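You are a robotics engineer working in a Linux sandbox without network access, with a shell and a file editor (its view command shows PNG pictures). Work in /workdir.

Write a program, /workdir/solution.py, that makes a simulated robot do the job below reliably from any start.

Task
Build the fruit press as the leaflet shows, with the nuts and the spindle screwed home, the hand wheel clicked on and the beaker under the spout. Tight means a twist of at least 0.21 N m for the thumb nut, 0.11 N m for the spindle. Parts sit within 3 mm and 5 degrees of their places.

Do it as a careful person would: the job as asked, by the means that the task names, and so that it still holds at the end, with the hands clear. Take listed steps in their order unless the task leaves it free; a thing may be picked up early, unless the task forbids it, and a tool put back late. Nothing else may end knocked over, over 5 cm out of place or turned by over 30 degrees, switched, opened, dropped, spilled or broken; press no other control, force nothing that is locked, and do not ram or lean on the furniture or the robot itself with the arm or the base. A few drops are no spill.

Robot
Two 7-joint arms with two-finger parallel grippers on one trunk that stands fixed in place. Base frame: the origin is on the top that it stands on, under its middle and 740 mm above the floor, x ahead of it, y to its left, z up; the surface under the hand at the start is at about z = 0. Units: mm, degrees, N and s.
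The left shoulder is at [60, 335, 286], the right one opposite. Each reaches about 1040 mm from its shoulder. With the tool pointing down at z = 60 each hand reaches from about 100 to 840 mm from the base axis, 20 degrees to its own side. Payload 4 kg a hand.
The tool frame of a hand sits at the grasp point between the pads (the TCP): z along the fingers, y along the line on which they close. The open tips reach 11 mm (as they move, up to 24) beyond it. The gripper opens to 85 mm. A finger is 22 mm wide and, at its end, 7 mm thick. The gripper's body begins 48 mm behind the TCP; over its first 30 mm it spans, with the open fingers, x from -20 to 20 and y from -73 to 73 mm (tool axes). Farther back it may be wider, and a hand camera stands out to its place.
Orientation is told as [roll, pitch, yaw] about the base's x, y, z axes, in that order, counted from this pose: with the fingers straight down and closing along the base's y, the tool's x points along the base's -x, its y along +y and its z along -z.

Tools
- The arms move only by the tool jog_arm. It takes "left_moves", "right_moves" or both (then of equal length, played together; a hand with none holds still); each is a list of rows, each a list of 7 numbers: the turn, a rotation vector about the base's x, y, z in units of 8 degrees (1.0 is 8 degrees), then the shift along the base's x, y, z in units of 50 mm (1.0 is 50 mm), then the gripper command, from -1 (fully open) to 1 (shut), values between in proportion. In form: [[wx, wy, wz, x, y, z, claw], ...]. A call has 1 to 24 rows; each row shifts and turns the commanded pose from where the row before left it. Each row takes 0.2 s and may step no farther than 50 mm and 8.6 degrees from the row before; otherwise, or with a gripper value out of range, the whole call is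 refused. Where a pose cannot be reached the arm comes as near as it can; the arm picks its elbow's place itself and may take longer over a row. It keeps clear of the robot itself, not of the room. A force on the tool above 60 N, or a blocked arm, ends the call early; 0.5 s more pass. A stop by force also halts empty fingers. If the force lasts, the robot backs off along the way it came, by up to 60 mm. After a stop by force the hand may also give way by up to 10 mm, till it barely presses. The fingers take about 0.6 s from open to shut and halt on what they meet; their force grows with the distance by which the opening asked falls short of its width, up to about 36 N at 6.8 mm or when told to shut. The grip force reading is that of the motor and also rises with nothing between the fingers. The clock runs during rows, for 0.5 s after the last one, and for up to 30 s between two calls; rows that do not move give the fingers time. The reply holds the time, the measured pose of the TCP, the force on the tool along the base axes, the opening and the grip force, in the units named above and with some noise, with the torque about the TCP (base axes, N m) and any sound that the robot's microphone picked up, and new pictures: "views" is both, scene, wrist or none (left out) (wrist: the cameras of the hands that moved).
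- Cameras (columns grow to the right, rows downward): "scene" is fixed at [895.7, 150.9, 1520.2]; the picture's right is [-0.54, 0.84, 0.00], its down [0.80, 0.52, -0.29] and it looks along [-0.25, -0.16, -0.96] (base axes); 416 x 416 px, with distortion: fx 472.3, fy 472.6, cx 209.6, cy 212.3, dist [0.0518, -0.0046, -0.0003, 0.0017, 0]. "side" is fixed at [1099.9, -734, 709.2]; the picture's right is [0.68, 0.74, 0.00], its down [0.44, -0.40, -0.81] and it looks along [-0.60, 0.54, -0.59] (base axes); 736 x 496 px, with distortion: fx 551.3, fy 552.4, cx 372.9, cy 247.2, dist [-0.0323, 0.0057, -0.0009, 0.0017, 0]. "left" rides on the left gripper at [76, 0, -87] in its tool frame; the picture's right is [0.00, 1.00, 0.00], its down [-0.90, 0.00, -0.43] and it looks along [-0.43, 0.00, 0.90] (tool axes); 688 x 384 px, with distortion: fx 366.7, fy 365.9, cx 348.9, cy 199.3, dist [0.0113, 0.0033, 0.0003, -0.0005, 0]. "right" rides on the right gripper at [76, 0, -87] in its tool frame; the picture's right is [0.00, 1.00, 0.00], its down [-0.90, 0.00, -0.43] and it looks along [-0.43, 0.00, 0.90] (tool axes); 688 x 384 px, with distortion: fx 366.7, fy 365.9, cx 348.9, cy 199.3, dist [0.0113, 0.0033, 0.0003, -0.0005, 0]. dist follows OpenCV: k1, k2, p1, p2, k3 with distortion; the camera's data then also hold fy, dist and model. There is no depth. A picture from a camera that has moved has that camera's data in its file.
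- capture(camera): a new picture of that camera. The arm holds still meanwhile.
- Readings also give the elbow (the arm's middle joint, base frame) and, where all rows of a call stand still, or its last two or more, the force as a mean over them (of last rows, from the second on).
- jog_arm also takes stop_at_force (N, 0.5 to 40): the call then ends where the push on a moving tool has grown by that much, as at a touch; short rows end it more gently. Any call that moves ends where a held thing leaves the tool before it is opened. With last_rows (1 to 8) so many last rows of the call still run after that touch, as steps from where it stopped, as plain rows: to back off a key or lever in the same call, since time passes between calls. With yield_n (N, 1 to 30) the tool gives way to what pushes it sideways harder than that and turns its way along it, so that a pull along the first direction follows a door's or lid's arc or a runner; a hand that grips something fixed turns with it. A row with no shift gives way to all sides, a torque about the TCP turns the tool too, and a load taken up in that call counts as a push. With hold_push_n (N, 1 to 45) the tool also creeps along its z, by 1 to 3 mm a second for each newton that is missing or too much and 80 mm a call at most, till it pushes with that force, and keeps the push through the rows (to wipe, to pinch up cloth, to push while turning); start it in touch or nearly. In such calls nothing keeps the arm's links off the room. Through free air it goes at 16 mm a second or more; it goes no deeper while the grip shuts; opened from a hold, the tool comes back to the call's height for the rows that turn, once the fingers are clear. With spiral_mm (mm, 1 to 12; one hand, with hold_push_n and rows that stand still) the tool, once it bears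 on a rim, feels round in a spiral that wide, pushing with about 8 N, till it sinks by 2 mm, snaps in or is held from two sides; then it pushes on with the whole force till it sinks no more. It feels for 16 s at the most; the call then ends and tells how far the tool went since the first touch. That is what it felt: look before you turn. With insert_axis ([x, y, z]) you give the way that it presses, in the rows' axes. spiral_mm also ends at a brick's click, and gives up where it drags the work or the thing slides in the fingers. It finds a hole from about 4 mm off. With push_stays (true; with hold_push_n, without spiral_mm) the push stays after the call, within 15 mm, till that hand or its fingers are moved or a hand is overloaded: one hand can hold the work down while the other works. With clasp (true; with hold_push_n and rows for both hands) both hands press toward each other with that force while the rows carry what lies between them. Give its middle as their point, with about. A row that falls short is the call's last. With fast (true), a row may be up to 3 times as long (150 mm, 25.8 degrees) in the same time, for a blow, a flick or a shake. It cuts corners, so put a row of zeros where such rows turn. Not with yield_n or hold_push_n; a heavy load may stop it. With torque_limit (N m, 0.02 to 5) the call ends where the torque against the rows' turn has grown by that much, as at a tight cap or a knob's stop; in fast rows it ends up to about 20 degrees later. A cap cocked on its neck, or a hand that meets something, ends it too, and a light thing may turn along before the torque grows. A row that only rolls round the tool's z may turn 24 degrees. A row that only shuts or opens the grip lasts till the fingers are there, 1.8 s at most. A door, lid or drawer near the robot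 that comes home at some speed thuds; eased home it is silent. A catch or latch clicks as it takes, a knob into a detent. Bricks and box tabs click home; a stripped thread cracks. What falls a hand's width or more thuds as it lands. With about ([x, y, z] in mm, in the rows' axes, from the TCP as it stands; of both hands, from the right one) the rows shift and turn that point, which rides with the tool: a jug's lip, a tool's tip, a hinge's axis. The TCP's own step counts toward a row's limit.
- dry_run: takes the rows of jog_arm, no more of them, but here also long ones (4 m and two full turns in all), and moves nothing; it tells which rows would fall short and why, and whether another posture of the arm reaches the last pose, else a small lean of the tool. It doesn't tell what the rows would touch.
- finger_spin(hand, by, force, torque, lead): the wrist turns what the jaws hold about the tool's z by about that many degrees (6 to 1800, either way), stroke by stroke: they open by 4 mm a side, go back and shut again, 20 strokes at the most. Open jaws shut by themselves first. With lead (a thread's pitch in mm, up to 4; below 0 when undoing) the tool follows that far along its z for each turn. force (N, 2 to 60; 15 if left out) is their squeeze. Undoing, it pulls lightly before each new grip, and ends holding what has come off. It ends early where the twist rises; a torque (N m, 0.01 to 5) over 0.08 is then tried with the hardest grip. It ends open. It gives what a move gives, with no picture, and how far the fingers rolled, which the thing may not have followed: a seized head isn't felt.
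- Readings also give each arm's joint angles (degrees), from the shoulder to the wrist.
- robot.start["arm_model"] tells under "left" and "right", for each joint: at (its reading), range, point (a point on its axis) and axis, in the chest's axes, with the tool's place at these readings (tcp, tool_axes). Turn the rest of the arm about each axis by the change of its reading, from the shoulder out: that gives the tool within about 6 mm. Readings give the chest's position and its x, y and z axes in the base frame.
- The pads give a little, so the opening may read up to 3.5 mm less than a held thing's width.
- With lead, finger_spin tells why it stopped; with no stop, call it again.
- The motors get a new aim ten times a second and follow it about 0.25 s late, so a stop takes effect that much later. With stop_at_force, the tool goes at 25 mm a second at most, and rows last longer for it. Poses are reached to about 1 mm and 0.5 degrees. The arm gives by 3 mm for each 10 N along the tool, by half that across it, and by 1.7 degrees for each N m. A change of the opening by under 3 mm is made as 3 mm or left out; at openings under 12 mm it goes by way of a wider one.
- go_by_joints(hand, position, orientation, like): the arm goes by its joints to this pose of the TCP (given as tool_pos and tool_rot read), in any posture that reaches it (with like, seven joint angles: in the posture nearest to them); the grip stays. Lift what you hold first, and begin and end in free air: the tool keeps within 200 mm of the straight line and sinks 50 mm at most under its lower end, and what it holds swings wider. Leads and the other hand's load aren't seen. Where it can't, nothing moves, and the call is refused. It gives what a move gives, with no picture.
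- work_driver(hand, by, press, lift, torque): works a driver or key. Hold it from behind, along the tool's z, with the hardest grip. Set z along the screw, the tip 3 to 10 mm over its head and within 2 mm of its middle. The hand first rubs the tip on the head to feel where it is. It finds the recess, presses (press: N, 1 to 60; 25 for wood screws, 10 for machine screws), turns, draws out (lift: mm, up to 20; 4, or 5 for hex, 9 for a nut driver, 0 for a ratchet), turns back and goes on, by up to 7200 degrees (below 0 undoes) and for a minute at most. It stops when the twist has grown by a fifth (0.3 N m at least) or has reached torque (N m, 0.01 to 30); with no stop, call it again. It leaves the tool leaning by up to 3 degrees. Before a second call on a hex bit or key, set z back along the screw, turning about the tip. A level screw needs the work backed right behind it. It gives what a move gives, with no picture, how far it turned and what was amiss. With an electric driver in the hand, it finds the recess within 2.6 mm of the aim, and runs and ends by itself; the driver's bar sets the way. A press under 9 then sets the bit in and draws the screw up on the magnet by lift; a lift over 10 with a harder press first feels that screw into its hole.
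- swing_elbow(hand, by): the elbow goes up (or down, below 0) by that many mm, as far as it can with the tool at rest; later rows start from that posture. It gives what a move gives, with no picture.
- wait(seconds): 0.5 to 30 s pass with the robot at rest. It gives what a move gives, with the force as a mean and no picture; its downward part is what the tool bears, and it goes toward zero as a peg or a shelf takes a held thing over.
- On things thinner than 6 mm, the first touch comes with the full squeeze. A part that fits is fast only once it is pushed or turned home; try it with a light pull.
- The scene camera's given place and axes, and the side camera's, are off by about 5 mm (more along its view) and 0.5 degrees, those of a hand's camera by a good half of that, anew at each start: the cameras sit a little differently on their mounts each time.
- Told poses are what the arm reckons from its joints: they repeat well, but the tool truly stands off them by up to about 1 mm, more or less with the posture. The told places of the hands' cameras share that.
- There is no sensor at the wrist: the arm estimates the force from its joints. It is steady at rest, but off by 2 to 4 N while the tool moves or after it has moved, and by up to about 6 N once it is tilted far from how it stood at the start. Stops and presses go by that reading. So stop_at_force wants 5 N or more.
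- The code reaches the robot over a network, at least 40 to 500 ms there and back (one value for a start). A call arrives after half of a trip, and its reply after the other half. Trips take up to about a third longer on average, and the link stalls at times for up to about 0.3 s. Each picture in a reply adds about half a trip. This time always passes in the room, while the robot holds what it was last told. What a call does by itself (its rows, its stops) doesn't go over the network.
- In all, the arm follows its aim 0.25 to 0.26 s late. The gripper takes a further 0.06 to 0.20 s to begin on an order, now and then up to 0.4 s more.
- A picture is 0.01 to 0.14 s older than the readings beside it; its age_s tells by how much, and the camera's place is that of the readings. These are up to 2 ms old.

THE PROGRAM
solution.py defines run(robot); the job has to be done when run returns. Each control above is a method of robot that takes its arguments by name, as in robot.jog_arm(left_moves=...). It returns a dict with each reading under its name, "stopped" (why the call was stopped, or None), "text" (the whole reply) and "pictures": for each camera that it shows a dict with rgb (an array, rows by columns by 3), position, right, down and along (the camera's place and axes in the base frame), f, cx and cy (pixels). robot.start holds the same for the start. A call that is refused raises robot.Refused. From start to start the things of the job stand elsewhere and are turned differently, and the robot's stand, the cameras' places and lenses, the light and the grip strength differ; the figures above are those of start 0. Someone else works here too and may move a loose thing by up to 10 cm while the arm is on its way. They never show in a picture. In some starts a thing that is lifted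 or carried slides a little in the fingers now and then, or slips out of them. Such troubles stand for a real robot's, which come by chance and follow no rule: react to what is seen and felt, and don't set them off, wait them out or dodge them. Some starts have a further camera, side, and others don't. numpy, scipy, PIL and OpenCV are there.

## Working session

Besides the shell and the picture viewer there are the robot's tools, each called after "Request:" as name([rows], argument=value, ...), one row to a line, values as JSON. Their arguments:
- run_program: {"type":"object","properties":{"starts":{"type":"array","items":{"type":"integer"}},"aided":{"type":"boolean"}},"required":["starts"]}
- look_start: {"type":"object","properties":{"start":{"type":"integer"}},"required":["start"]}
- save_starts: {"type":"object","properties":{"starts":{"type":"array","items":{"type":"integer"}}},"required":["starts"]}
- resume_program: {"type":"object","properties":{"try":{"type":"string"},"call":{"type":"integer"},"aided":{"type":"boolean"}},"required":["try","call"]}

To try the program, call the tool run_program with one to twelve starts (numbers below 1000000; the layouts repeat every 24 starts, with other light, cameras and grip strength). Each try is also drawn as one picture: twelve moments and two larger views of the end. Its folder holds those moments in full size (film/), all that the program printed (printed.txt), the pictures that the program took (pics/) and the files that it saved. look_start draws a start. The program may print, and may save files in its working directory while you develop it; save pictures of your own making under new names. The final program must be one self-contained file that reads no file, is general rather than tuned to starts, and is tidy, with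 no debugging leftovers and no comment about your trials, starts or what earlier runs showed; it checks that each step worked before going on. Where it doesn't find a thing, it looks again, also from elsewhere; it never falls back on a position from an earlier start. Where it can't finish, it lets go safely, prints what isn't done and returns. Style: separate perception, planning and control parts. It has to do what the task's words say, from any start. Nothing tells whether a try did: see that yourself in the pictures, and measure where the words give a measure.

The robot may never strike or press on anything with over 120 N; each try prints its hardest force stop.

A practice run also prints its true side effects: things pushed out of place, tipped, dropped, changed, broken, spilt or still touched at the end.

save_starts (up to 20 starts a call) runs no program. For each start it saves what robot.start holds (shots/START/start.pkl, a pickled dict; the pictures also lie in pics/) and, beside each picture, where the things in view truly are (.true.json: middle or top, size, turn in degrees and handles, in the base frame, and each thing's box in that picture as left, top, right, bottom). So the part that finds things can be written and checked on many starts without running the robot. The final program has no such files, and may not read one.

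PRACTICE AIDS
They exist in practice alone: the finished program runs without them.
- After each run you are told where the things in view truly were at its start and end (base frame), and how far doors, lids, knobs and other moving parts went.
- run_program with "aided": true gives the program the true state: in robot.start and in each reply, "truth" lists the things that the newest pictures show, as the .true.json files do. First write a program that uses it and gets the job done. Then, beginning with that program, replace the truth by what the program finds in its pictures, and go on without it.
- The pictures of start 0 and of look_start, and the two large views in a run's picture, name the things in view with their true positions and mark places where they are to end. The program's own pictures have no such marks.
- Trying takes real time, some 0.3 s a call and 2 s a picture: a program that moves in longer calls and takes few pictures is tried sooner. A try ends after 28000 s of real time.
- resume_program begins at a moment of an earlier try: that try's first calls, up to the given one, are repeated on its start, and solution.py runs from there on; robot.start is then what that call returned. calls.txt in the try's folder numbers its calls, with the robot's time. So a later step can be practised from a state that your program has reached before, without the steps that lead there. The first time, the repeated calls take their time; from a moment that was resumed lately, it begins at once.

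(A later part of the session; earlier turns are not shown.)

```bash
cd /workdir/dev; cat src/60_job.py; cat build.py; cat hooks.py; cat lg.sh; cat lib.py; cat fake.py; ls /workdir /workdir/runs
```

```text
# ======================================================================================
# The job: the leaflet's steps in their order.
# ======================================================================================

TABLE_AREA = 150, 900, -650, 800
LOOSE_THINGS = [("rack", FULL_RACK, 360), ("beam", BEAM, 180), ("black hoop", BLACK_HOOP, 180),
                ("brass hoop", BRASS_HOOP, 180), ("plunger", PLUNGER, 0), ("block", FULL_BLOCK, 90),
                ("beaker", BEAKER, 0), ("wheel", WHEEL, 60), ("nut", NUT, 0), ("nut", NUT, 0)]
THREADS = {"nut": (1.25, 0.30), "spindle": (3.0, 0.17)}


def around(point, reach):
    return point[0] - reach, point[0] + reach, point[1] - reach, point[1] + reach


class Job:
    def __init__(self, robot):
        self.link = Link(robot)
        self.arms = [Arm(self.link, side) for side in ("left", "right")]
        self.things = []
        self.base = None
        self.built = []
        self.riders = {}
        self.active = None

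    def named(self, name):
        return [thing for thing in self.things if thing.name == name and thing not in self.built]

    def others(self, *things):
        return [thing for thing in self.things if thing not in things]

    def obstacles(self, *without):
        return Obstacles(self.others(*without))

    def park(self, arm):
        arm.travel(pose_of(np.r_[arm.limb.shoulder[:2] + [330, 120 * arm.sign], 400, 0, 0, 0]), self.obstacles())

    def use(self, arm):
        if self.active not in (None, arm):
            self.park(self.active)
        self.active = arm

    def view_from(self, arm, target, distance, camera_bearing, obliquity=25.5):
        tool = plan_view(arm.limb, np.array(target), distance, camera_bearing, self.obstacles(),
                         max(arm.opening, arm.asked), obliquity)
        if tool is None:
            return None
        self.use(arm)
        arm.travel(tool, self.obstacles())
        return arm.look()

    def nearest_arm(self, point):
        return min(self.arms, key=lambda arm: norm(arm.limb.shoulder[:2] - point[:2]))

    def survey(self):
        for arm in self.arms:
            arm.glide(arm.limb.raised(arm.stance, 400))
            self.park(arm)
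        base = Thing("base", BASE, np.eye(4))
        merit, pose = search([View(self.link.picture("scene"))], base, [], TABLE_AREA, 360)
        print("base", merit, pose[:2, 3], heading(pose))
        self.base = base.at(pose)
        self.things.append(self.base)
        views = []
        for y in (-280, 280):
            target = moved(pose, [50, y, 0])
            views.append(self.view_from(self.nearest_arm(target), target, 560, heading(pose), 0))
        self.base.pose = search(views, base, [], around(pose[:2, 3], 60), 360)[1]
        area = around(self.base.middle, 520)
        area = (max(area[0], 150), min(area[1], 900), *area[2:])
        for name, shape, period in LOOSE_THINGS:
            thing = Thing(name, shape, np.eye(4))
            merit, pose = search(views, thing, self.things, area, period)
            print(name, round(merit, 2), pose[:2, 3].round(), round(heading(pose)))
            pose[2, 3] = 0
            self.things.append(thing.at(pose))
        for holder, shape, name, seats in ((self.named("rack")[0], RACK, "stave", RACK_SEATS),
                                           (self.named("block")[0], BLOCK, "spindle", [BLOCK_SEAT])):
            holder.shape = shape
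            self.riders[holder] = [Thing(name, KINDS[name].shape, holder.pose @ seat) for seat in seats]
            self.things += self.riders[holder]

    def calibrate(self, arm):
        if arm.calibrated:
            return
        arm.grip(85)
        choices = [(self.base, 330, 80)] + [(t, 230, 0) for t in self.named("brass hoop") + self.named("black hoop")]
        thing, distance, _ = min(choices, key=lambda c: abs(norm(c[0].middle[:2] - arm.limb.shoulder[:2]) - 450) - c[2])
        target = moved(thing.pose, [0, 0, min(thing.shape.middle[2], PLATE_TOP)])
        outward = bearing(target - arm.limb.shoulder)
        views = [self.view_from(arm, target, distance * scale, outward + roll, obliquity)
                 for roll, scale, obliquity in ((0, 1.5, 0), (45, 1, 25.5), (135, 1, 25.5), (-135, 1, 25.5), (-45, 1, 25.5))]
        arm.mount, thing.pose = calibrate([view for view in views if view], thing, self.others(thing))
        arm.calibrated = True

    def follow_up(self, view, things, spread):
        frame = centre_frame(things[0])
        found = fit([view], things, self.others(*things), frame, spread)
        if found.support > 0.35:
            for thing in things:
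                thing.pose = found.motion @ thing.pose
        return found.support

    def holder_of(self, part):
        return next((holder for holder, riders in self.riders.items() if part in riders), None)

    def pick(self, arm, part, plan):
        kind, grasp = KINDS[part.name], plan.grasp
        part.pose = plan.pick
        self.use(arm)
        arm.asked = min(grasp.width + grasp.spare + 20, 85)
        stance = arm.limb.stance(part.pose @ grasp.tool)
        lookout = pose_of(arm.limb.raised(stance, stance[2] + kind.look))
        arm.travel(lookout, self.obstacles())
        view = arm.look()
        holder = self.holder_of(part)
        spin = 3 if kind.period else 0
        if holder:
            self.follow_up(view, [holder] + self.riders[holder], (4, 4, 0.7, 0, 0, 2))
            self.follow_up(view, [part], (0.7, 1.5, 0.3, 0.3, 0.3, spin / 3))
        else:
            self.follow_up(view, [part], (5, 5, 0.7, 0, 0, spin))
        tool = part.pose @ grasp.tool
        arm.asked = grasp.width + grasp.spare
        above = shift(z=part.shape.corners[:, 2].max() - grasp.point[2] + 18) @ tool
        arm.move(above)
        arm.settle(above)
        if arm.feel(tool, 9, 4):
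            print("touched on the way down")
        arm.settle(tool)
        arm.grip(0)
        print("grip", part.name, arm.opening)
        arm.load = part.at(inverse(arm.tool) @ part.pose)
        arm.load.pose[1, 3] = inverse(grasp.tool)[1, 3]
        if holder:
            self.riders[holder].remove(part)
        arm.move(shift(z=kind.lift) @ arm.tool, 8)

    def sight_load(self, arm, part, grasp, view):
        part.pose = view.hand.pose @ arm.load.pose
        frame = view.hand.pose.copy()
        frame[:3, 3] = moved(part.pose, grasp.point)
        found = fit([view], [part], self.others(part), frame, (1.5, 0.3, 1.5, 0.3, 2, 0.5))
        part.pose = found.motion @ part.pose
        arm.load.pose = inverse(view.hand.pose) @ part.pose

    def place(self, arm, part, plan, host, entry, clear):
        seat = inverse(host[0].pose) @ plan.place

        def tool_at(height, out=0.0):
            return shift(z=height) @ host[0].pose @ shift(out) @ seat @ inverse(arm.load.pose)

        out = 24 if part.name == "beaker" else 0
        arm.travel(tool_at(clear, out), self.obstacles(part))
        view = arm.look()
        self.sight_load(arm, part, plan.grasp, view)
        self.follow_up(view, host, (1.5, 1.5, 0.5, 0, 0, 0.7))
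        arm.move(tool_at(clear - 5, out))
        arm.move(tool_at(entry + 4, out), 20)
        if out:
            arm.feel(tool_at(4), 8, 4)
        arm.settle(tool_at(entry + 4))
        if entry > 30:
            arm.feel(tool_at(8), 8, 5)
        touched = arm.feel(tool_at(-2), 25 if part.name == "wheel" else 7, 2)
        short = (arm.tool @ arm.load.pose)[2, 3] - (host[0].pose @ seat)[2, 3]
        print("placed", part.name, touched, round(short, 1))
        if part.name in THREADS:
            pitch, torque = THREADS[part.name]
            for _ in range(4):
                reply = self.link.call("finger_spin", hand=arm.side, by=1800, lead=pitch, torque=torque)
                if reply["stopped"] or "twist" in reply["text"]:
                    break
        part.pose = host[0].pose @ seat
        arm.load = None
        arm.grip(plan.grasp.width + plan.grasp.spare)
        if out:
            arm.move(shift(*moved(host[0].pose, [30, 0, 30]) - host[0].pose[:3, 3]) @ arm.tool, 10)
        else:
            arm.move(shift(z=clear if "hoop" in part.name else 30) @ arm.tool, 10)
        arm.glide(arm.limb.raised(arm.stance, (part.pose @ plan.grasp.tool)[2, 3] + KINDS[part.name].look))
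        self.follow_up(arm.look(), [part], (1.5, 1.5, 1.5, 1, 1, 1 if KINDS[part.name].period else 0))

    def best_plan(self, parts, seats, arms=None, hover=None):
        plans = []
        for arm, part, seat in product(arms or self.arms, parts, seats):
            way_in = self.base.pose[:3, :3] @ [24, 0, 4] if part.name == "beaker" else (0, 0, hover or KINDS[part.name].hover)
            plan = plan_transfer(arm.limb, part, seat, self.obstacles(part), way_in)
            if plan:
                plans.append((plan.cost + (0 if arm.calibrated else 2), arm, part, plan))
        return min(plans, key=lambda entry: entry[0])[1:] if plans else None

    def restage(self, builder, seat):
        rack = self.named("rack")[0]
        spots = [rack.pose @ spot for spot in RACK_SEATS]
        spots = [spot for spot in spots if all(norm(s.pose[:2, 3] - spot[:2, 3]) > 40 for s in self.named("stave"))]
        for spot in sorted(spots, key=lambda spot: norm(spot[:3, 3] - builder.limb.shoulder)):
            choice = (self.best_plan([Thing("stave", STAVE, spot)], [seat], [builder])
                      and self.best_plan(self.named("stave"), [spot], None, 32))
            if choice:
                arm, part, plan = choice
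                self.calibrate(arm)
                print("PLAN", "relay", arm.side, round(plan.cost, 2), plan.grasp.width, plan.grasp.cost)
                self.pick(arm, part, plan)
                self.place(arm, part, plan, [rack] + self.riders[rack], TENON, 32)
                self.riders[rack].append(part)
                return

    def choose(self, name, seat, builder):
        for part in sorted(self.named(name), key=lambda part: -norm(part.middle - builder.limb.shoulder)):
            choice = self.best_plan([part], [seat], [builder] if name == "stave" else None)
            if choice:
                return choice
        return None

    def install(self, name, seat):
        builder = self.nearest_arm(self.base.middle)
        self.calibrate(builder)
        choice = self.choose(name, self.base.pose @ seat, builder)
        if not choice and name == "stave":
            self.restage(builder, self.base.pose @ seat)
            choice = self.choose(name, self.base.pose @ seat, builder)
        if not choice:
            raise Trouble(f"no arm can take the {name} to its place")
        self.calibrate(choice[0])
        arm, part, plan = choice
        print("PLAN", name, arm.side, round(plan.cost, 2), plan.grasp.width, plan.grasp.cost)
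        self.pick(arm, part, plan)
        self.place(arm, part, plan, [self.base] + self.built, KINDS[name].entry, KINDS[name].hover)
        self.built.append(part)

    def steps(self):
        return [("stave", seat) for seat in STAVE_SEATS] + [(n, s) for n, seats in SEATS.items() for s in seats]

    def run(self):
        if not self.things:
            self.survey()
        for name, seat in self.steps()[len(self.built):]:
            self.install(name, seat)
        self.park(self.active)


def run(robot):
    Job(robot).run()
"""build.py [final] [stop=N] [resume=RUN:CALL] [extra.py ...]"""
import glob,sys,pickle,base64
parts=[open(f).read().rstrip('\n') for f in sorted(glob.glob('/workdir/dev/src/[0-9]*.py'))]
if 'final' not in sys.argv:
    parts.append(open('/workdir/dev/hooks.py').read())
    for a in sys.argv[1:]:
        if a.startswith('stop='): parts.append('STOP_AFTER='+a[5:])
        elif a.startswith('resume='):
            r,c=a[7:].split(':'); s=pickle.load(open(glob.glob(f'/workdir/runs/{r}*/dump.pkl')[0],'rb'))['states'][int(c)]
            parts.append('RESUME=(%s,%r)'%(c,base64.b64encode(pickle.dumps(s))))
        else: parts.append(open(a).read())
open('/workdir/solution.py','w').write('\n\n\n'.join(parts)+'\n')
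compile(open('/workdir/solution.py').read(),'s','exec')
# ---- development hooks
import pickle, base64, traceback, time as _time
np.set_printoptions(suppress=True, precision=1, linewidth=200)
RESUME = None
STOP_AFTER = 99
_log = open('log.txt', 'w'); _n = [0]; _records = []; _print = print
def log(*a):
    _print(*a, file=_log); _log.flush()
def print(*a):
    log('##', *a)
    if not QUIET: _print(*a)
QUIET = True
_call = Link.call
def _hook_call(self, control, **kw):
    r = _call(self, control, **kw); _n[0] += 1
    side = kw.get('hand') or ('left' if 'left_moves' in kw else 'right' if 'right_moves' in kw else None)
    opt = {k: v for k, v in kw.items() if not k.endswith('moves')}
    if side:
        rows = kw.get(side + '_moves', [])
        log(f"{_n[0]} t{r['time_s']:.0f} {side[0]} {control[:3]}{len(rows)} {opt or ''} p{r[side+'_tool_pos']} r{r[side+'_tool_rot']} F{r[side+'_contact_force']} w{r[side+'_grip_width']} j7={r[side+'_joint angles'][6]:.0f}", r['stopped'] or '')
        extra = [l for l in r['text'].splitlines() if not l.startswith(('left_', 'right_', 'time_s', 'chest'))]
        if extra: log('      |', ' | '.join(extra)[:500])
        if control != 'jog_arm' or set(opt) - {'views'}: log('      T', r[side + '_wrist_torque'])
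    else: log(_n[0], control, opt)
    return r
Link.call = _hook_call
_vinit = View.__init__
def _hook_view(self, picture, *a, **k):
    _vinit(self, picture, *a, **k); self.number = _n[0]
    if self.hand: log('   cam in tool', (inverse(self.hand.pose) @ self.told)[:3, 3].round(2).tolist(), 'age', picture.get('age_s'))
View.__init__ = _hook_view
_names = {id(v): k for k, v in list(globals().items()) if isinstance(v, Shape)}
def _pack(t): return (t.name, _names.get(id(t.shape)), t.pose.copy())
_fit = fit
def fit(views, things, others, frame, spread, *a, **k):
    r = _fit(views, things, others, frame, spread, *a, **k)
    d = inverse(frame) @ r.motion @ frame
    rv = Rotation.from_matrix(d[:3, :3]).as_rotvec(degrees=True)
    log(f"   fit#{len(_records)} v{views[0].number} {things[0].name}x{len(things)} sup {r.support:.2f} ext {r.extent:.0f} d{d[:3,3]} {rv} -> {(r.motion@things[0].pose)[:3,3]} {heading(r.motion@things[0].pose):.1f}")
    _records.append(dict(views=[(v.number, v.told, v.pose, None if v.hand is None else (v.hand.pose, 2 * v.hand.shape.solids[-3].rings[0, 0, 1])) for v in views],
                         things=[_pack(t) for t in things], others=[_pack(t) for t in others], frame=frame, spread=spread, motion=r.motion, support=r.support))
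    return r
_cal = calibrate
def calibrate(*a):
    r = _cal(*a)
    if r: log('   MOUNT', np.round(r[0][:3, 3], 2).tolist(), np.round(Rotation.from_matrix(r[0][:3, :3]).as_rotvec(degrees=True), 2).tolist(), np.round(r[1][:2, 3], 2).tolist())
    return r
class _P(pickle.Pickler):
    def persistent_id(self, o):
        if isinstance(o, Shape): return _names[id(o)]
        if isinstance(o, Link): return 'link'
        if isinstance(o, type) and o.__name__ in ('Thing', 'Arm', 'Limb', 'Job', 'Part'): return o.__name__
def _state(job):
    ix = {t: i for i, t in enumerate(job.things)}
    return dict(things=[_pack(t) for t in job.things], base=ix[job.base], built=[ix[t] for t in job.built],
                riders={ix[h]: [ix[t] for t in r] for h, r in job.riders.items()}, active=job.arms.index(job.active) if job.active else None,
                arms=[(a.mount, a.calibrated, a.asked) for a in job.arms])
def _restore(job, s):
    job.things = T = [Thing(n, globals()[sh], p) for n, sh, p in s['things']]
    job.base = T[s['base']]; job.built = [T[i] for i in s['built']]; job.riders = {T[h]: [T[i] for i in r] for h, r in s['riders'].items()}
    job.active = None if s['active'] is None else job.arms[s['active']]
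    for a, (m, c, k) in zip(job.arms, s['arms']): a.mount, a.calibrated, a.asked = m, c, k
_states = {}
_install = Job.install
def _hook_install(self, name, *a):
    _states[_n[0]] = _state(self); log(f'==== step {len(self.built)} {name} at call {_n[0]}')
    if len(self.built) >= STOP_AFTER: raise SystemExit
    return _install(self, name, *a)
Job.install = _hook_install
def run(robot):
    job = Job(robot); t = _time.time()
    if RESUME:
        _n[0] = RESUME[0]; _restore(job, pickle.loads(base64.b64decode(RESUME[1])))
    try: job.run()
    except SystemExit: pass
    except Exception: log(traceback.format_exc()); _print(traceback.format_exc()[-600:])
    _print('built', len(job.built), 'calls', _n[0], 'real', round(_time.time() - t), 'cpu', round(_time.process_time()))
    pickle.dump(dict(records=_records, states=_states), open('dump.pkl', 'wb'))
#!/bin/bash
# lg.sh RUN from to : log lines between calls
f=$(ls -d /workdir/runs/$1*)/log.txt
awk -v a=$2 -v b=$3 '/^[0-9]+ /{n=$1} n>=a&&n<=b' $f | grep -v "cam in tool\|^      T" | sed -e 's/| *[a-z]* joints allow a turn[^]]*\]//' -e 's/; the commanded pose.*//' -e 's/stopped in row \([0-9]*\) ([a-z]* hand):/STOP\1/' -e 's/the force on the tool changed by as much as was asked/force/' | grep -v '^ *$' | grep -v '^ *| STOP' | tr -d "'" | sed 's/, /,/g' | cut -c1-${4:-200}
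import glob,json,pickle,sys,time,re,os
for _f in sorted(glob.glob('/workdir/dev/src/[0-9]*.py')): exec(compile(open(_f).read(),_f,'exec'))
np.set_printoptions(suppress=True,precision=2,linewidth=170)
def picture(f):
    f=f[:-4] if f.endswith('.png') else f
    p=json.load(open(f+'.json')); p['rgb']=cv2.imread(f+'.png')[...,::-1].copy(); return p
def load(f,mount=np.eye(4),opening=85):
    v=View(picture(f),mount)
    if 'left' in f or 'right' in f: v.hand=Thing('hand',hand_shape(opening),v.told@inverse(CAMERA_IN_TOOL))
    return v
def truth(folder):
    T={}
    for f in glob.glob(folder+'/000_*.true.json'):
        d=json.load(open(f)); d=d if isinstance(d,list) else d.get('things',d)
        for t in d: T[(t['name'],tuple(t['centre']))]=t
    return list(T.values())
def wire(v,things,scale=2,box=None):
    """picture with the outlines that ray casting predicts"""
    h,w=v.rgb.shape[:2]; x0,y0,x1,y1=box or (0,0,w,h)
    U,V=np.meshgrid(np.arange(x0*scale,x1*scale),np.arange(y0*scale,y1*scale))
    px=np.c_[(U.ravel()+.5)/scale-.5,(V.ravel()+.5)/scale-.5]
    out=[v.cast(things,px[i:i+100000]) for i in range(0,len(px),100000)]
    d,n,m=(np.concatenate(x) for x in zip(*out)); d=d.reshape(U.shape); n=n.reshape(*U.shape,3); m=m.reshape(U.shape)
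    e=np.zeros(U.shape,bool)
    e[:,1:]|=(m[:,1:]!=m[:,:-1])|((n[:,1:]*n[:,:-1]).sum(2)<.88)|(np.abs(d[:,1:]-d[:,:-1])>5)
    e[1:]|=(m[1:]!=m[:-1])|((n[1:]*n[:-1]).sum(2)<.88)|(np.abs(d[1:]-d[:-1])>5)
    im=cv2.resize(v.rgb[y0:y1,x0:x1,::-1],None,fx=scale,fy=scale,interpolation=cv2.INTER_CUBIC).clip(0,255).astype(np.uint8)
    im[e&((U+V)%4<2)]=(0,255,0)
    return im
def hcat(ims):
    h=max(i.shape[0] for i in ims)
    return np.hstack([np.pad(i,((0,h-i.shape[0]),(0,4),(0,0))) for i in ims])
def vcat(ims):
    w=max(i.shape[1] for i in ims)
    return np.vstack([np.pad(i,((0,4),(0,w-i.shape[1]),(0,0))) for i in ims])
M21=nudge([-0.06,3.4,3.26,0.09,-0.25,0.11])
P21=shift(504,252.07)@turn(z=9.5)
def truth_things(items):
    out=[]
    for t in items:
        n,(x,y,z),a=t['name'],t['centre'],t.get('yaw',0) or 0
        if n=='fruit press base': out.append(Thing('base',BASE,shift(x,y)@turn(z=a-90)@shift(-28.5)))
        elif n=='stave': out.append(Thing('stave',STAVE,shift(x,y,z-51)@turn(z=a+90)))
        elif n=='cross beam': out.append(Thing('beam',BEAM,shift(x,y,z-10)@turn(z=a+90)))
        elif n=='black hoop': out.append(Thing(n,BLACK_HOOP,shift(x,y,z-8)@turn(z=a-90)))
        elif n=='brass hoop': out.append(Thing(n,BRASS_HOOP,shift(x,y,z-8)@turn(z=a-90)))
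        elif n=='plunger': out.append(Thing(n,PLUNGER,shift(x,y,z-51)))
        elif n=='thumb nut': out.append(Thing('nut',NUT,shift(x,y,z-12)))
        elif n=='juice beaker': out.append(Thing('beaker',BEAKER,shift(x,y,z-24)))
    st=[t for t in out if t.name=='stave']
    if len(st)==8:
        c=np.mean([t.pose[:3,3] for t in st],0); out.append(Thing('rack',RACK,shift(c[0],c[1])@turn(z=heading(st[0].pose))))
    return out
def dots(o,scale=2,box=None,im=None):
    v=o.view; h,w=v.rgb.shape[:2]
    if im is None: im=cv2.resize(v.rgb[...,::-1],None,fx=scale,fy=scale,interpolation=cv2.INTER_CUBIC).clip(0,255).astype(np.uint8)
    if len(o.points):
        off,tr=o.matches(np.zeros(len(o.points)),.8)
        for p,t in zip(o.pixels,tr/o.weights.clip(1e-6)):
            cv2.circle(im,tuple(int(round(x)) for x in (p+.5)*scale-.5),1,(0,255,0) if t>.4 else (255,0,255),-1)
    if box=='auto' and len(o.points):
        a=np.maximum(o.pixels.min(0)-15,0)*scale; b=(o.pixels.max(0)+15)*scale; im=im[int(a[1]):int(b[1]),int(a[0]):int(b[0])]
    return im
def pstr(T): return '(%.2f %.2f %.2f | %.2f %.2f %.2f)'%(*T[:3,3],*Rotation.from_matrix(T[:3,:3]).as_euler('xyz',degrees=True))
from scipy.spatial import cKDTree
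def dimfit(make,p0,views,poses,others=None,sig=(1,1,1,.2,.2,.3),psig=3,rounds=4,first=(4,4,1,0,0,3),show=True):
    """fits the dimensions p0 (dict) of make(p) with a loose pose per view"""
    names=list(p0); p=np.array([p0[k] for k in names],float); start=p.copy()
    mk=lambda p: make(type('P',(),dict(zip(names,p))))
    lines=lambda sh:[np.vstack(x) for x in zip(*(s.lines() for s in sh.solids))]
    poses=[P.copy() for P in poses]; others=others or [[]]*len(views); sig=np.array(sig,float)
    sh=mk(p)
    if first is not None:
        for i,v in enumerate(views): poses[i]=fit([v],[Thing('x',sh,poses[i])],others[i],poses[i]@shift(*sh.middle),first).motion@poses[i]
    pri=np.zeros((len(views),6))
    for rd in range(rounds):
        sh=mk(p); S,E=lines(sh); L=norm(E-S,axis=1); cnt=np.where(L>8.6,np.round(L/2.5),1).astype(int)
        line=np.repeat(np.arange(len(S)),cnt); share=np.concatenate([(np.arange(n)+.5)/n for n in cnt])[:,None]
        pts=S[line]*(1-share)+E[line]*share; tree=cKDTree(pts); D=[]
        for k in range(len(p)):
            q=p.copy(); q[k]+=.01; S2,E2=lines(mk(q)); D.append(((S2[line]*(1-share)+E2[line]*share)-pts)/.01)
        D=np.array(D); n=len(p)+6*len(views); J=[]; O=[]
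        for i,v in enumerate(views):
            o=Outline(v,[Thing('x',sh,poses[i])],others[i],8); fr=poses[i]@shift(*sh.middle); r=o.rates(fr)
            idx=tree.query(moved(inverse(poses[i]),o.points))[1]
            j=np.zeros((len(idx),n)); j[:,:len(p)]=np.einsum('knd,nd->nk',D[:,idx],r[:,:3]); j[:,len(p)+6*i:len(p)+6*i+6]=r*sig
            J.append(j); O.append(o)
        x=np.zeros(n)
        for blur in ((3,2.5,2,1.5) if rd==0 else (2,1.5,1.2,1)) if rd<2 else (1.2,1,.8,.8):
            A=np.diag(np.r_[np.full(len(p),1/psig**2),np.ones(n-len(p))]); b=np.r_[(start-p)/psig**2,-pri.ravel()]; sup=0;ext=0
            for o,j in zip(O,J):
                off,t=o.matches(j@x,blur); A=A+j.T@(j*t[:,None]); b=b+j.T@(off*t); sup+=t.sum(); ext+=o.weights.sum()
            x=np.linalg.solve(A,b)
        p=p+x[:len(p)]; d=x[len(p):].reshape(-1,6); pri+=d
        for i in range(len(views)):
            poses[i]=poses[i]@shift(*sh.middle)@nudge(d[i]*sig)@shift(*-sh.middle)
    sd=np.sqrt(np.diag(np.linalg.inv(A)))
    print('support %.2f'%(sup/ext),' '.join('%s=%.2f(%.2f)'%z for z in zip(names,p,sd)))
    if show:
        for P in poses: print('  ',pstr(P))
    return mk(p),poses
class Run:
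    def __init__(s,name):
        s.dir=glob.glob(f'/workdir/runs/{name}*')[0]; d=pickle.load(open(s.dir+'/dump.pkl','rb')); s.records=d['records']; s.states=d['states']
        s.files=sorted(glob.glob(s.dir+'/pics/*[te].json')); s.files=[f for f in s.files if 'true' not in f]
        s.pos=np.array([json.load(open(f))['position'] for f in s.files]); s.mount=None; s.shots='/workdir/shots/%d/pics'%(int(s.dir.split('start')[-1])%24)
        s.views={v[0]:v for r in s.records for v in r['views']}
    def file(s,n): return s.files[norm(s.pos-s.views[n][1][:3,3],axis=1).argmin()][:-5]
    def view(s,n):
        _,told,pose,hand=s.views[n]; v=View(picture(s.file(n))); v.pose=pose if s.mount is None else told@s.mount; v.number=n
        if hand: v.hand=Thing('hand',hand_shape(round(hand[1])),hand[0])
        return v
    def rec(s,i):
        r=s.records[i]; un=lambda L:[Thing(n,globals()[sh],p) for n,sh,p in L]
        return [s.view(v[0]) for v in r['views']],un(r['things']),un(r['others']),r['frame'],r['spread'],r['motion']
    def find(s,name): return [i for i,r in enumerate(s.records) if r['things'][0][0]==name and r['views'][0][3] is not None and r['views'][0][0]>13]
def crop(v,thing,scale=3,pad=14,overlay=None):
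    px=v.project(moved(thing.pose,thing.shape.corners)); h,w=v.rgb.shape[:2]
    x0,y0=np.clip(px.min(0)-pad,0,[w-8,h-8]).astype(int); x1,y1=np.clip(px.max(0)+pad,8,[w,h]).astype(int)
    return wire(v,overlay,scale,(x0,y0,x1,y1)) if overlay else cv2.resize(v.rgb[y0:y1,x0:x1,::-1],None,fx=scale,fy=scale,interpolation=cv2.INTER_CUBIC).clip(0,255).astype(np.uint8)
def recal(R):
    ids=[i for i in R.find('base') if len(R.records[i]['things'])==1 and R.records[i]['spread'][0]==6]
    V=[R.rec(i)[0][0] for i in ids]; _,T,O,*_=R.rec(ids[0]); b=T[0]; b.pose[2,3]=0
    R.mount,b.pose=calibrate(V,b,O); R.base=b; return R
def table_views(Rs,name,shape,period=0,maxn=14,first=(5,5,0,0,0,6),until=None):
    """all views that show a thing still on the table"""
    out=[]
    for R in Rs:
        seen=set(); tr=[t for t in truth_things(truth(R.shots)) if t.name==name]
        for i,r in enumerate(R.records):
            n=r['views'][0][0]
            if n in seen or n<14 or r['views'][0][3] is None: continue
            seen.add(n); V,T,O,fr,sp,mo=R.rec(i); v=V[0]
            for t in T+O:
                if t.name==name and abs(t.pose[2,3])<4:
                    P=t.pose.copy(); P[2,3]=0; P=shift(*P[:3,3])@turn(z=heading(P))
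                    if tr: P=min(tr,key=lambda q:norm(q.pose[:3,3]-P[:3,3])).pose
                    th=Thing(name,shape,P)
                    if v.shows(moved(P,shape.corners)).mean()>.6:
                        oth=[o for o in T+O if o is not t]
                        f=fit([v],[th],oth,centre_frame(th),first if period else first[:3]+(0,0,0))
                        if f.support>.4: out.append((norm(v.pose[:3,3]-P[:3,3]),f.extent,v,f.motion@P,oth))
    out.sort(key=lambda o:-o[1]); return [o[2:] for o in out[:maxn]]
def show(views,shape,fn,n=5,scale=3,name='x'):
    ims=[]
    for v,P,O in views[:n]:
        t=Thing(name,shape,P); o=Outline(v,[t],O,4); ims.append(dots(o,scale,'auto'))
    cv2.imwrite('/workdir/tmp/'+fn,hcat(ims))
"""kinematic stand-in for the robot: checks the planning with true poses, no pictures"""
from lib import *
import lib
class Fake:
    class Refused(Exception): pass
    def __init__(s,st):
        s.start=pickle.load(open(f'/workdir/shots/{st}/start.pkl','rb')); s.r=dict(s.start); s.t=0; s.calls=0; s.job=None; s.worst=[0,0,0]
    def jog_arm(s,left_moves=None,right_moves=None,**k):
        side='left' if left_moves else 'right'; rows=left_moves or right_moves; arm=s.job.arms[side=='right']; T=arm.tool; roll=-arm.sign*s.r[side+'_joint angles'][6]
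        assert 1<=len(rows)<=24
        for r in rows:
            r=np.array(r); assert norm(r[:3])*8<=8.6 and norm(r[3:6])<=1
            p=T[:3,3]+r[3:6]*50; T=turn(*r[:3]*8)@T; T[:3,3]=p
            sp,b,_=arm.limb.posture(T); roll=roll+wrapped(arm.limb.stance(T)[5]-bearing(moved(T,[0,0,-309.5])-arm.limb.shoulder)-roll)
            if s.calls>8: s.worst=np.maximum(s.worst,[sp,b,abs(roll)])
        s.r[side+'_tool_pos']=list(T[:3,3]); s.r[side+'_tool_rot']=list(Rotation.from_matrix((T@turn(y=180))[:3,:3]).as_euler('xyz',degrees=True))
        s.r[side+'_joint angles']=[0]*6+[-arm.sign*roll]; s.r[side+'_grip_width']=max((1-rows[-1][6])*42.5,s.width if arm.asked<1 else 0)
        s.t+=.2*len(rows)+.8; s.calls+=1; s.r['stopped']=None; return s.r
    def finger_spin(s,**k): return dict(s.r,text='twist')
def trial(st):
    R=Fake(st); job=R.job=Job(R); T=truth_things(truth(f'/workdir/shots/{st}/pics')); R.width=10
    job.things=T; job.base=job.named('base')[0]; B=job.base.pose
    for n,sh,guess in(('wheel',WHEEL,(140,350)),('block',BLOCK,(0,390))):
        P=B@shift(*guess)
        for k in range(40):
            P=B@shift(guess[0]-8*k,guess[1]+3*k)
            if Obstacles(T).gap(sh,P)>20: break
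        T.append(Thing(n,sh,P))
    T.append(Thing('spindle',SPINDLE,T[-1].pose@BLOCK_SEAT)); job.riders={job.named('rack')[0]:job.named('stave'),job.named('block')[0]:job.named('spindle')}
    Arm.look=lambda a:type('V',(),dict(hand=Thing('h',None,a.tool)))
    lib.fit=lambda *a:Fit(np.eye(4),1,100,[]); lib.calibrate=lambda v,t,o:(out.append('cal%d:%s'%(len(v),t.name[:5])),(np.eye(4),t.pose))[1]
    out=[]; lib.print=lambda *a:out.append('%s%s%s%d'%(a[1][:2],a[2][0].upper(),'e' if a[4]==32 and a[1]!='beam' else '',round((a[5]-(a[4]==32 and a[1]!='beam'))*15))) if a[0]=='PLAN' else None
    rs=Job.pick
    def pk(self,arm,part,plan): R.width=plan.grasp.width; return rs(self,arm,part,plan)
    Job.pick=pk; t=time.time()
    try:
        for a in job.arms: a.glide(a.limb.raised(a.stance,400)); job.park(a)
        job.run()
    except Trouble as e: out.append('TROUBLE %s'%e)
    Job.pick=rs
    print(st,' '.join(out).replace(' .','.'),'| calls',R.calls,'t',round(R.t),np.round(R.worst),'cpu',round(time.time()-t),flush=True)
for st in sys.argv[1:]: trial(int(st))
/workdir:
dev
pics
runs
shots
solution.py
start0
tmp
tools_a.py
tools_b.py
tools_c.py
tools_d.py
tools_e.py

/workdir/runs:
003_start21
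004_start21
005_start21
006_start1
006_start2
006_start21
006_start4
007_start21
007_start3
008_start3
009_start3
```

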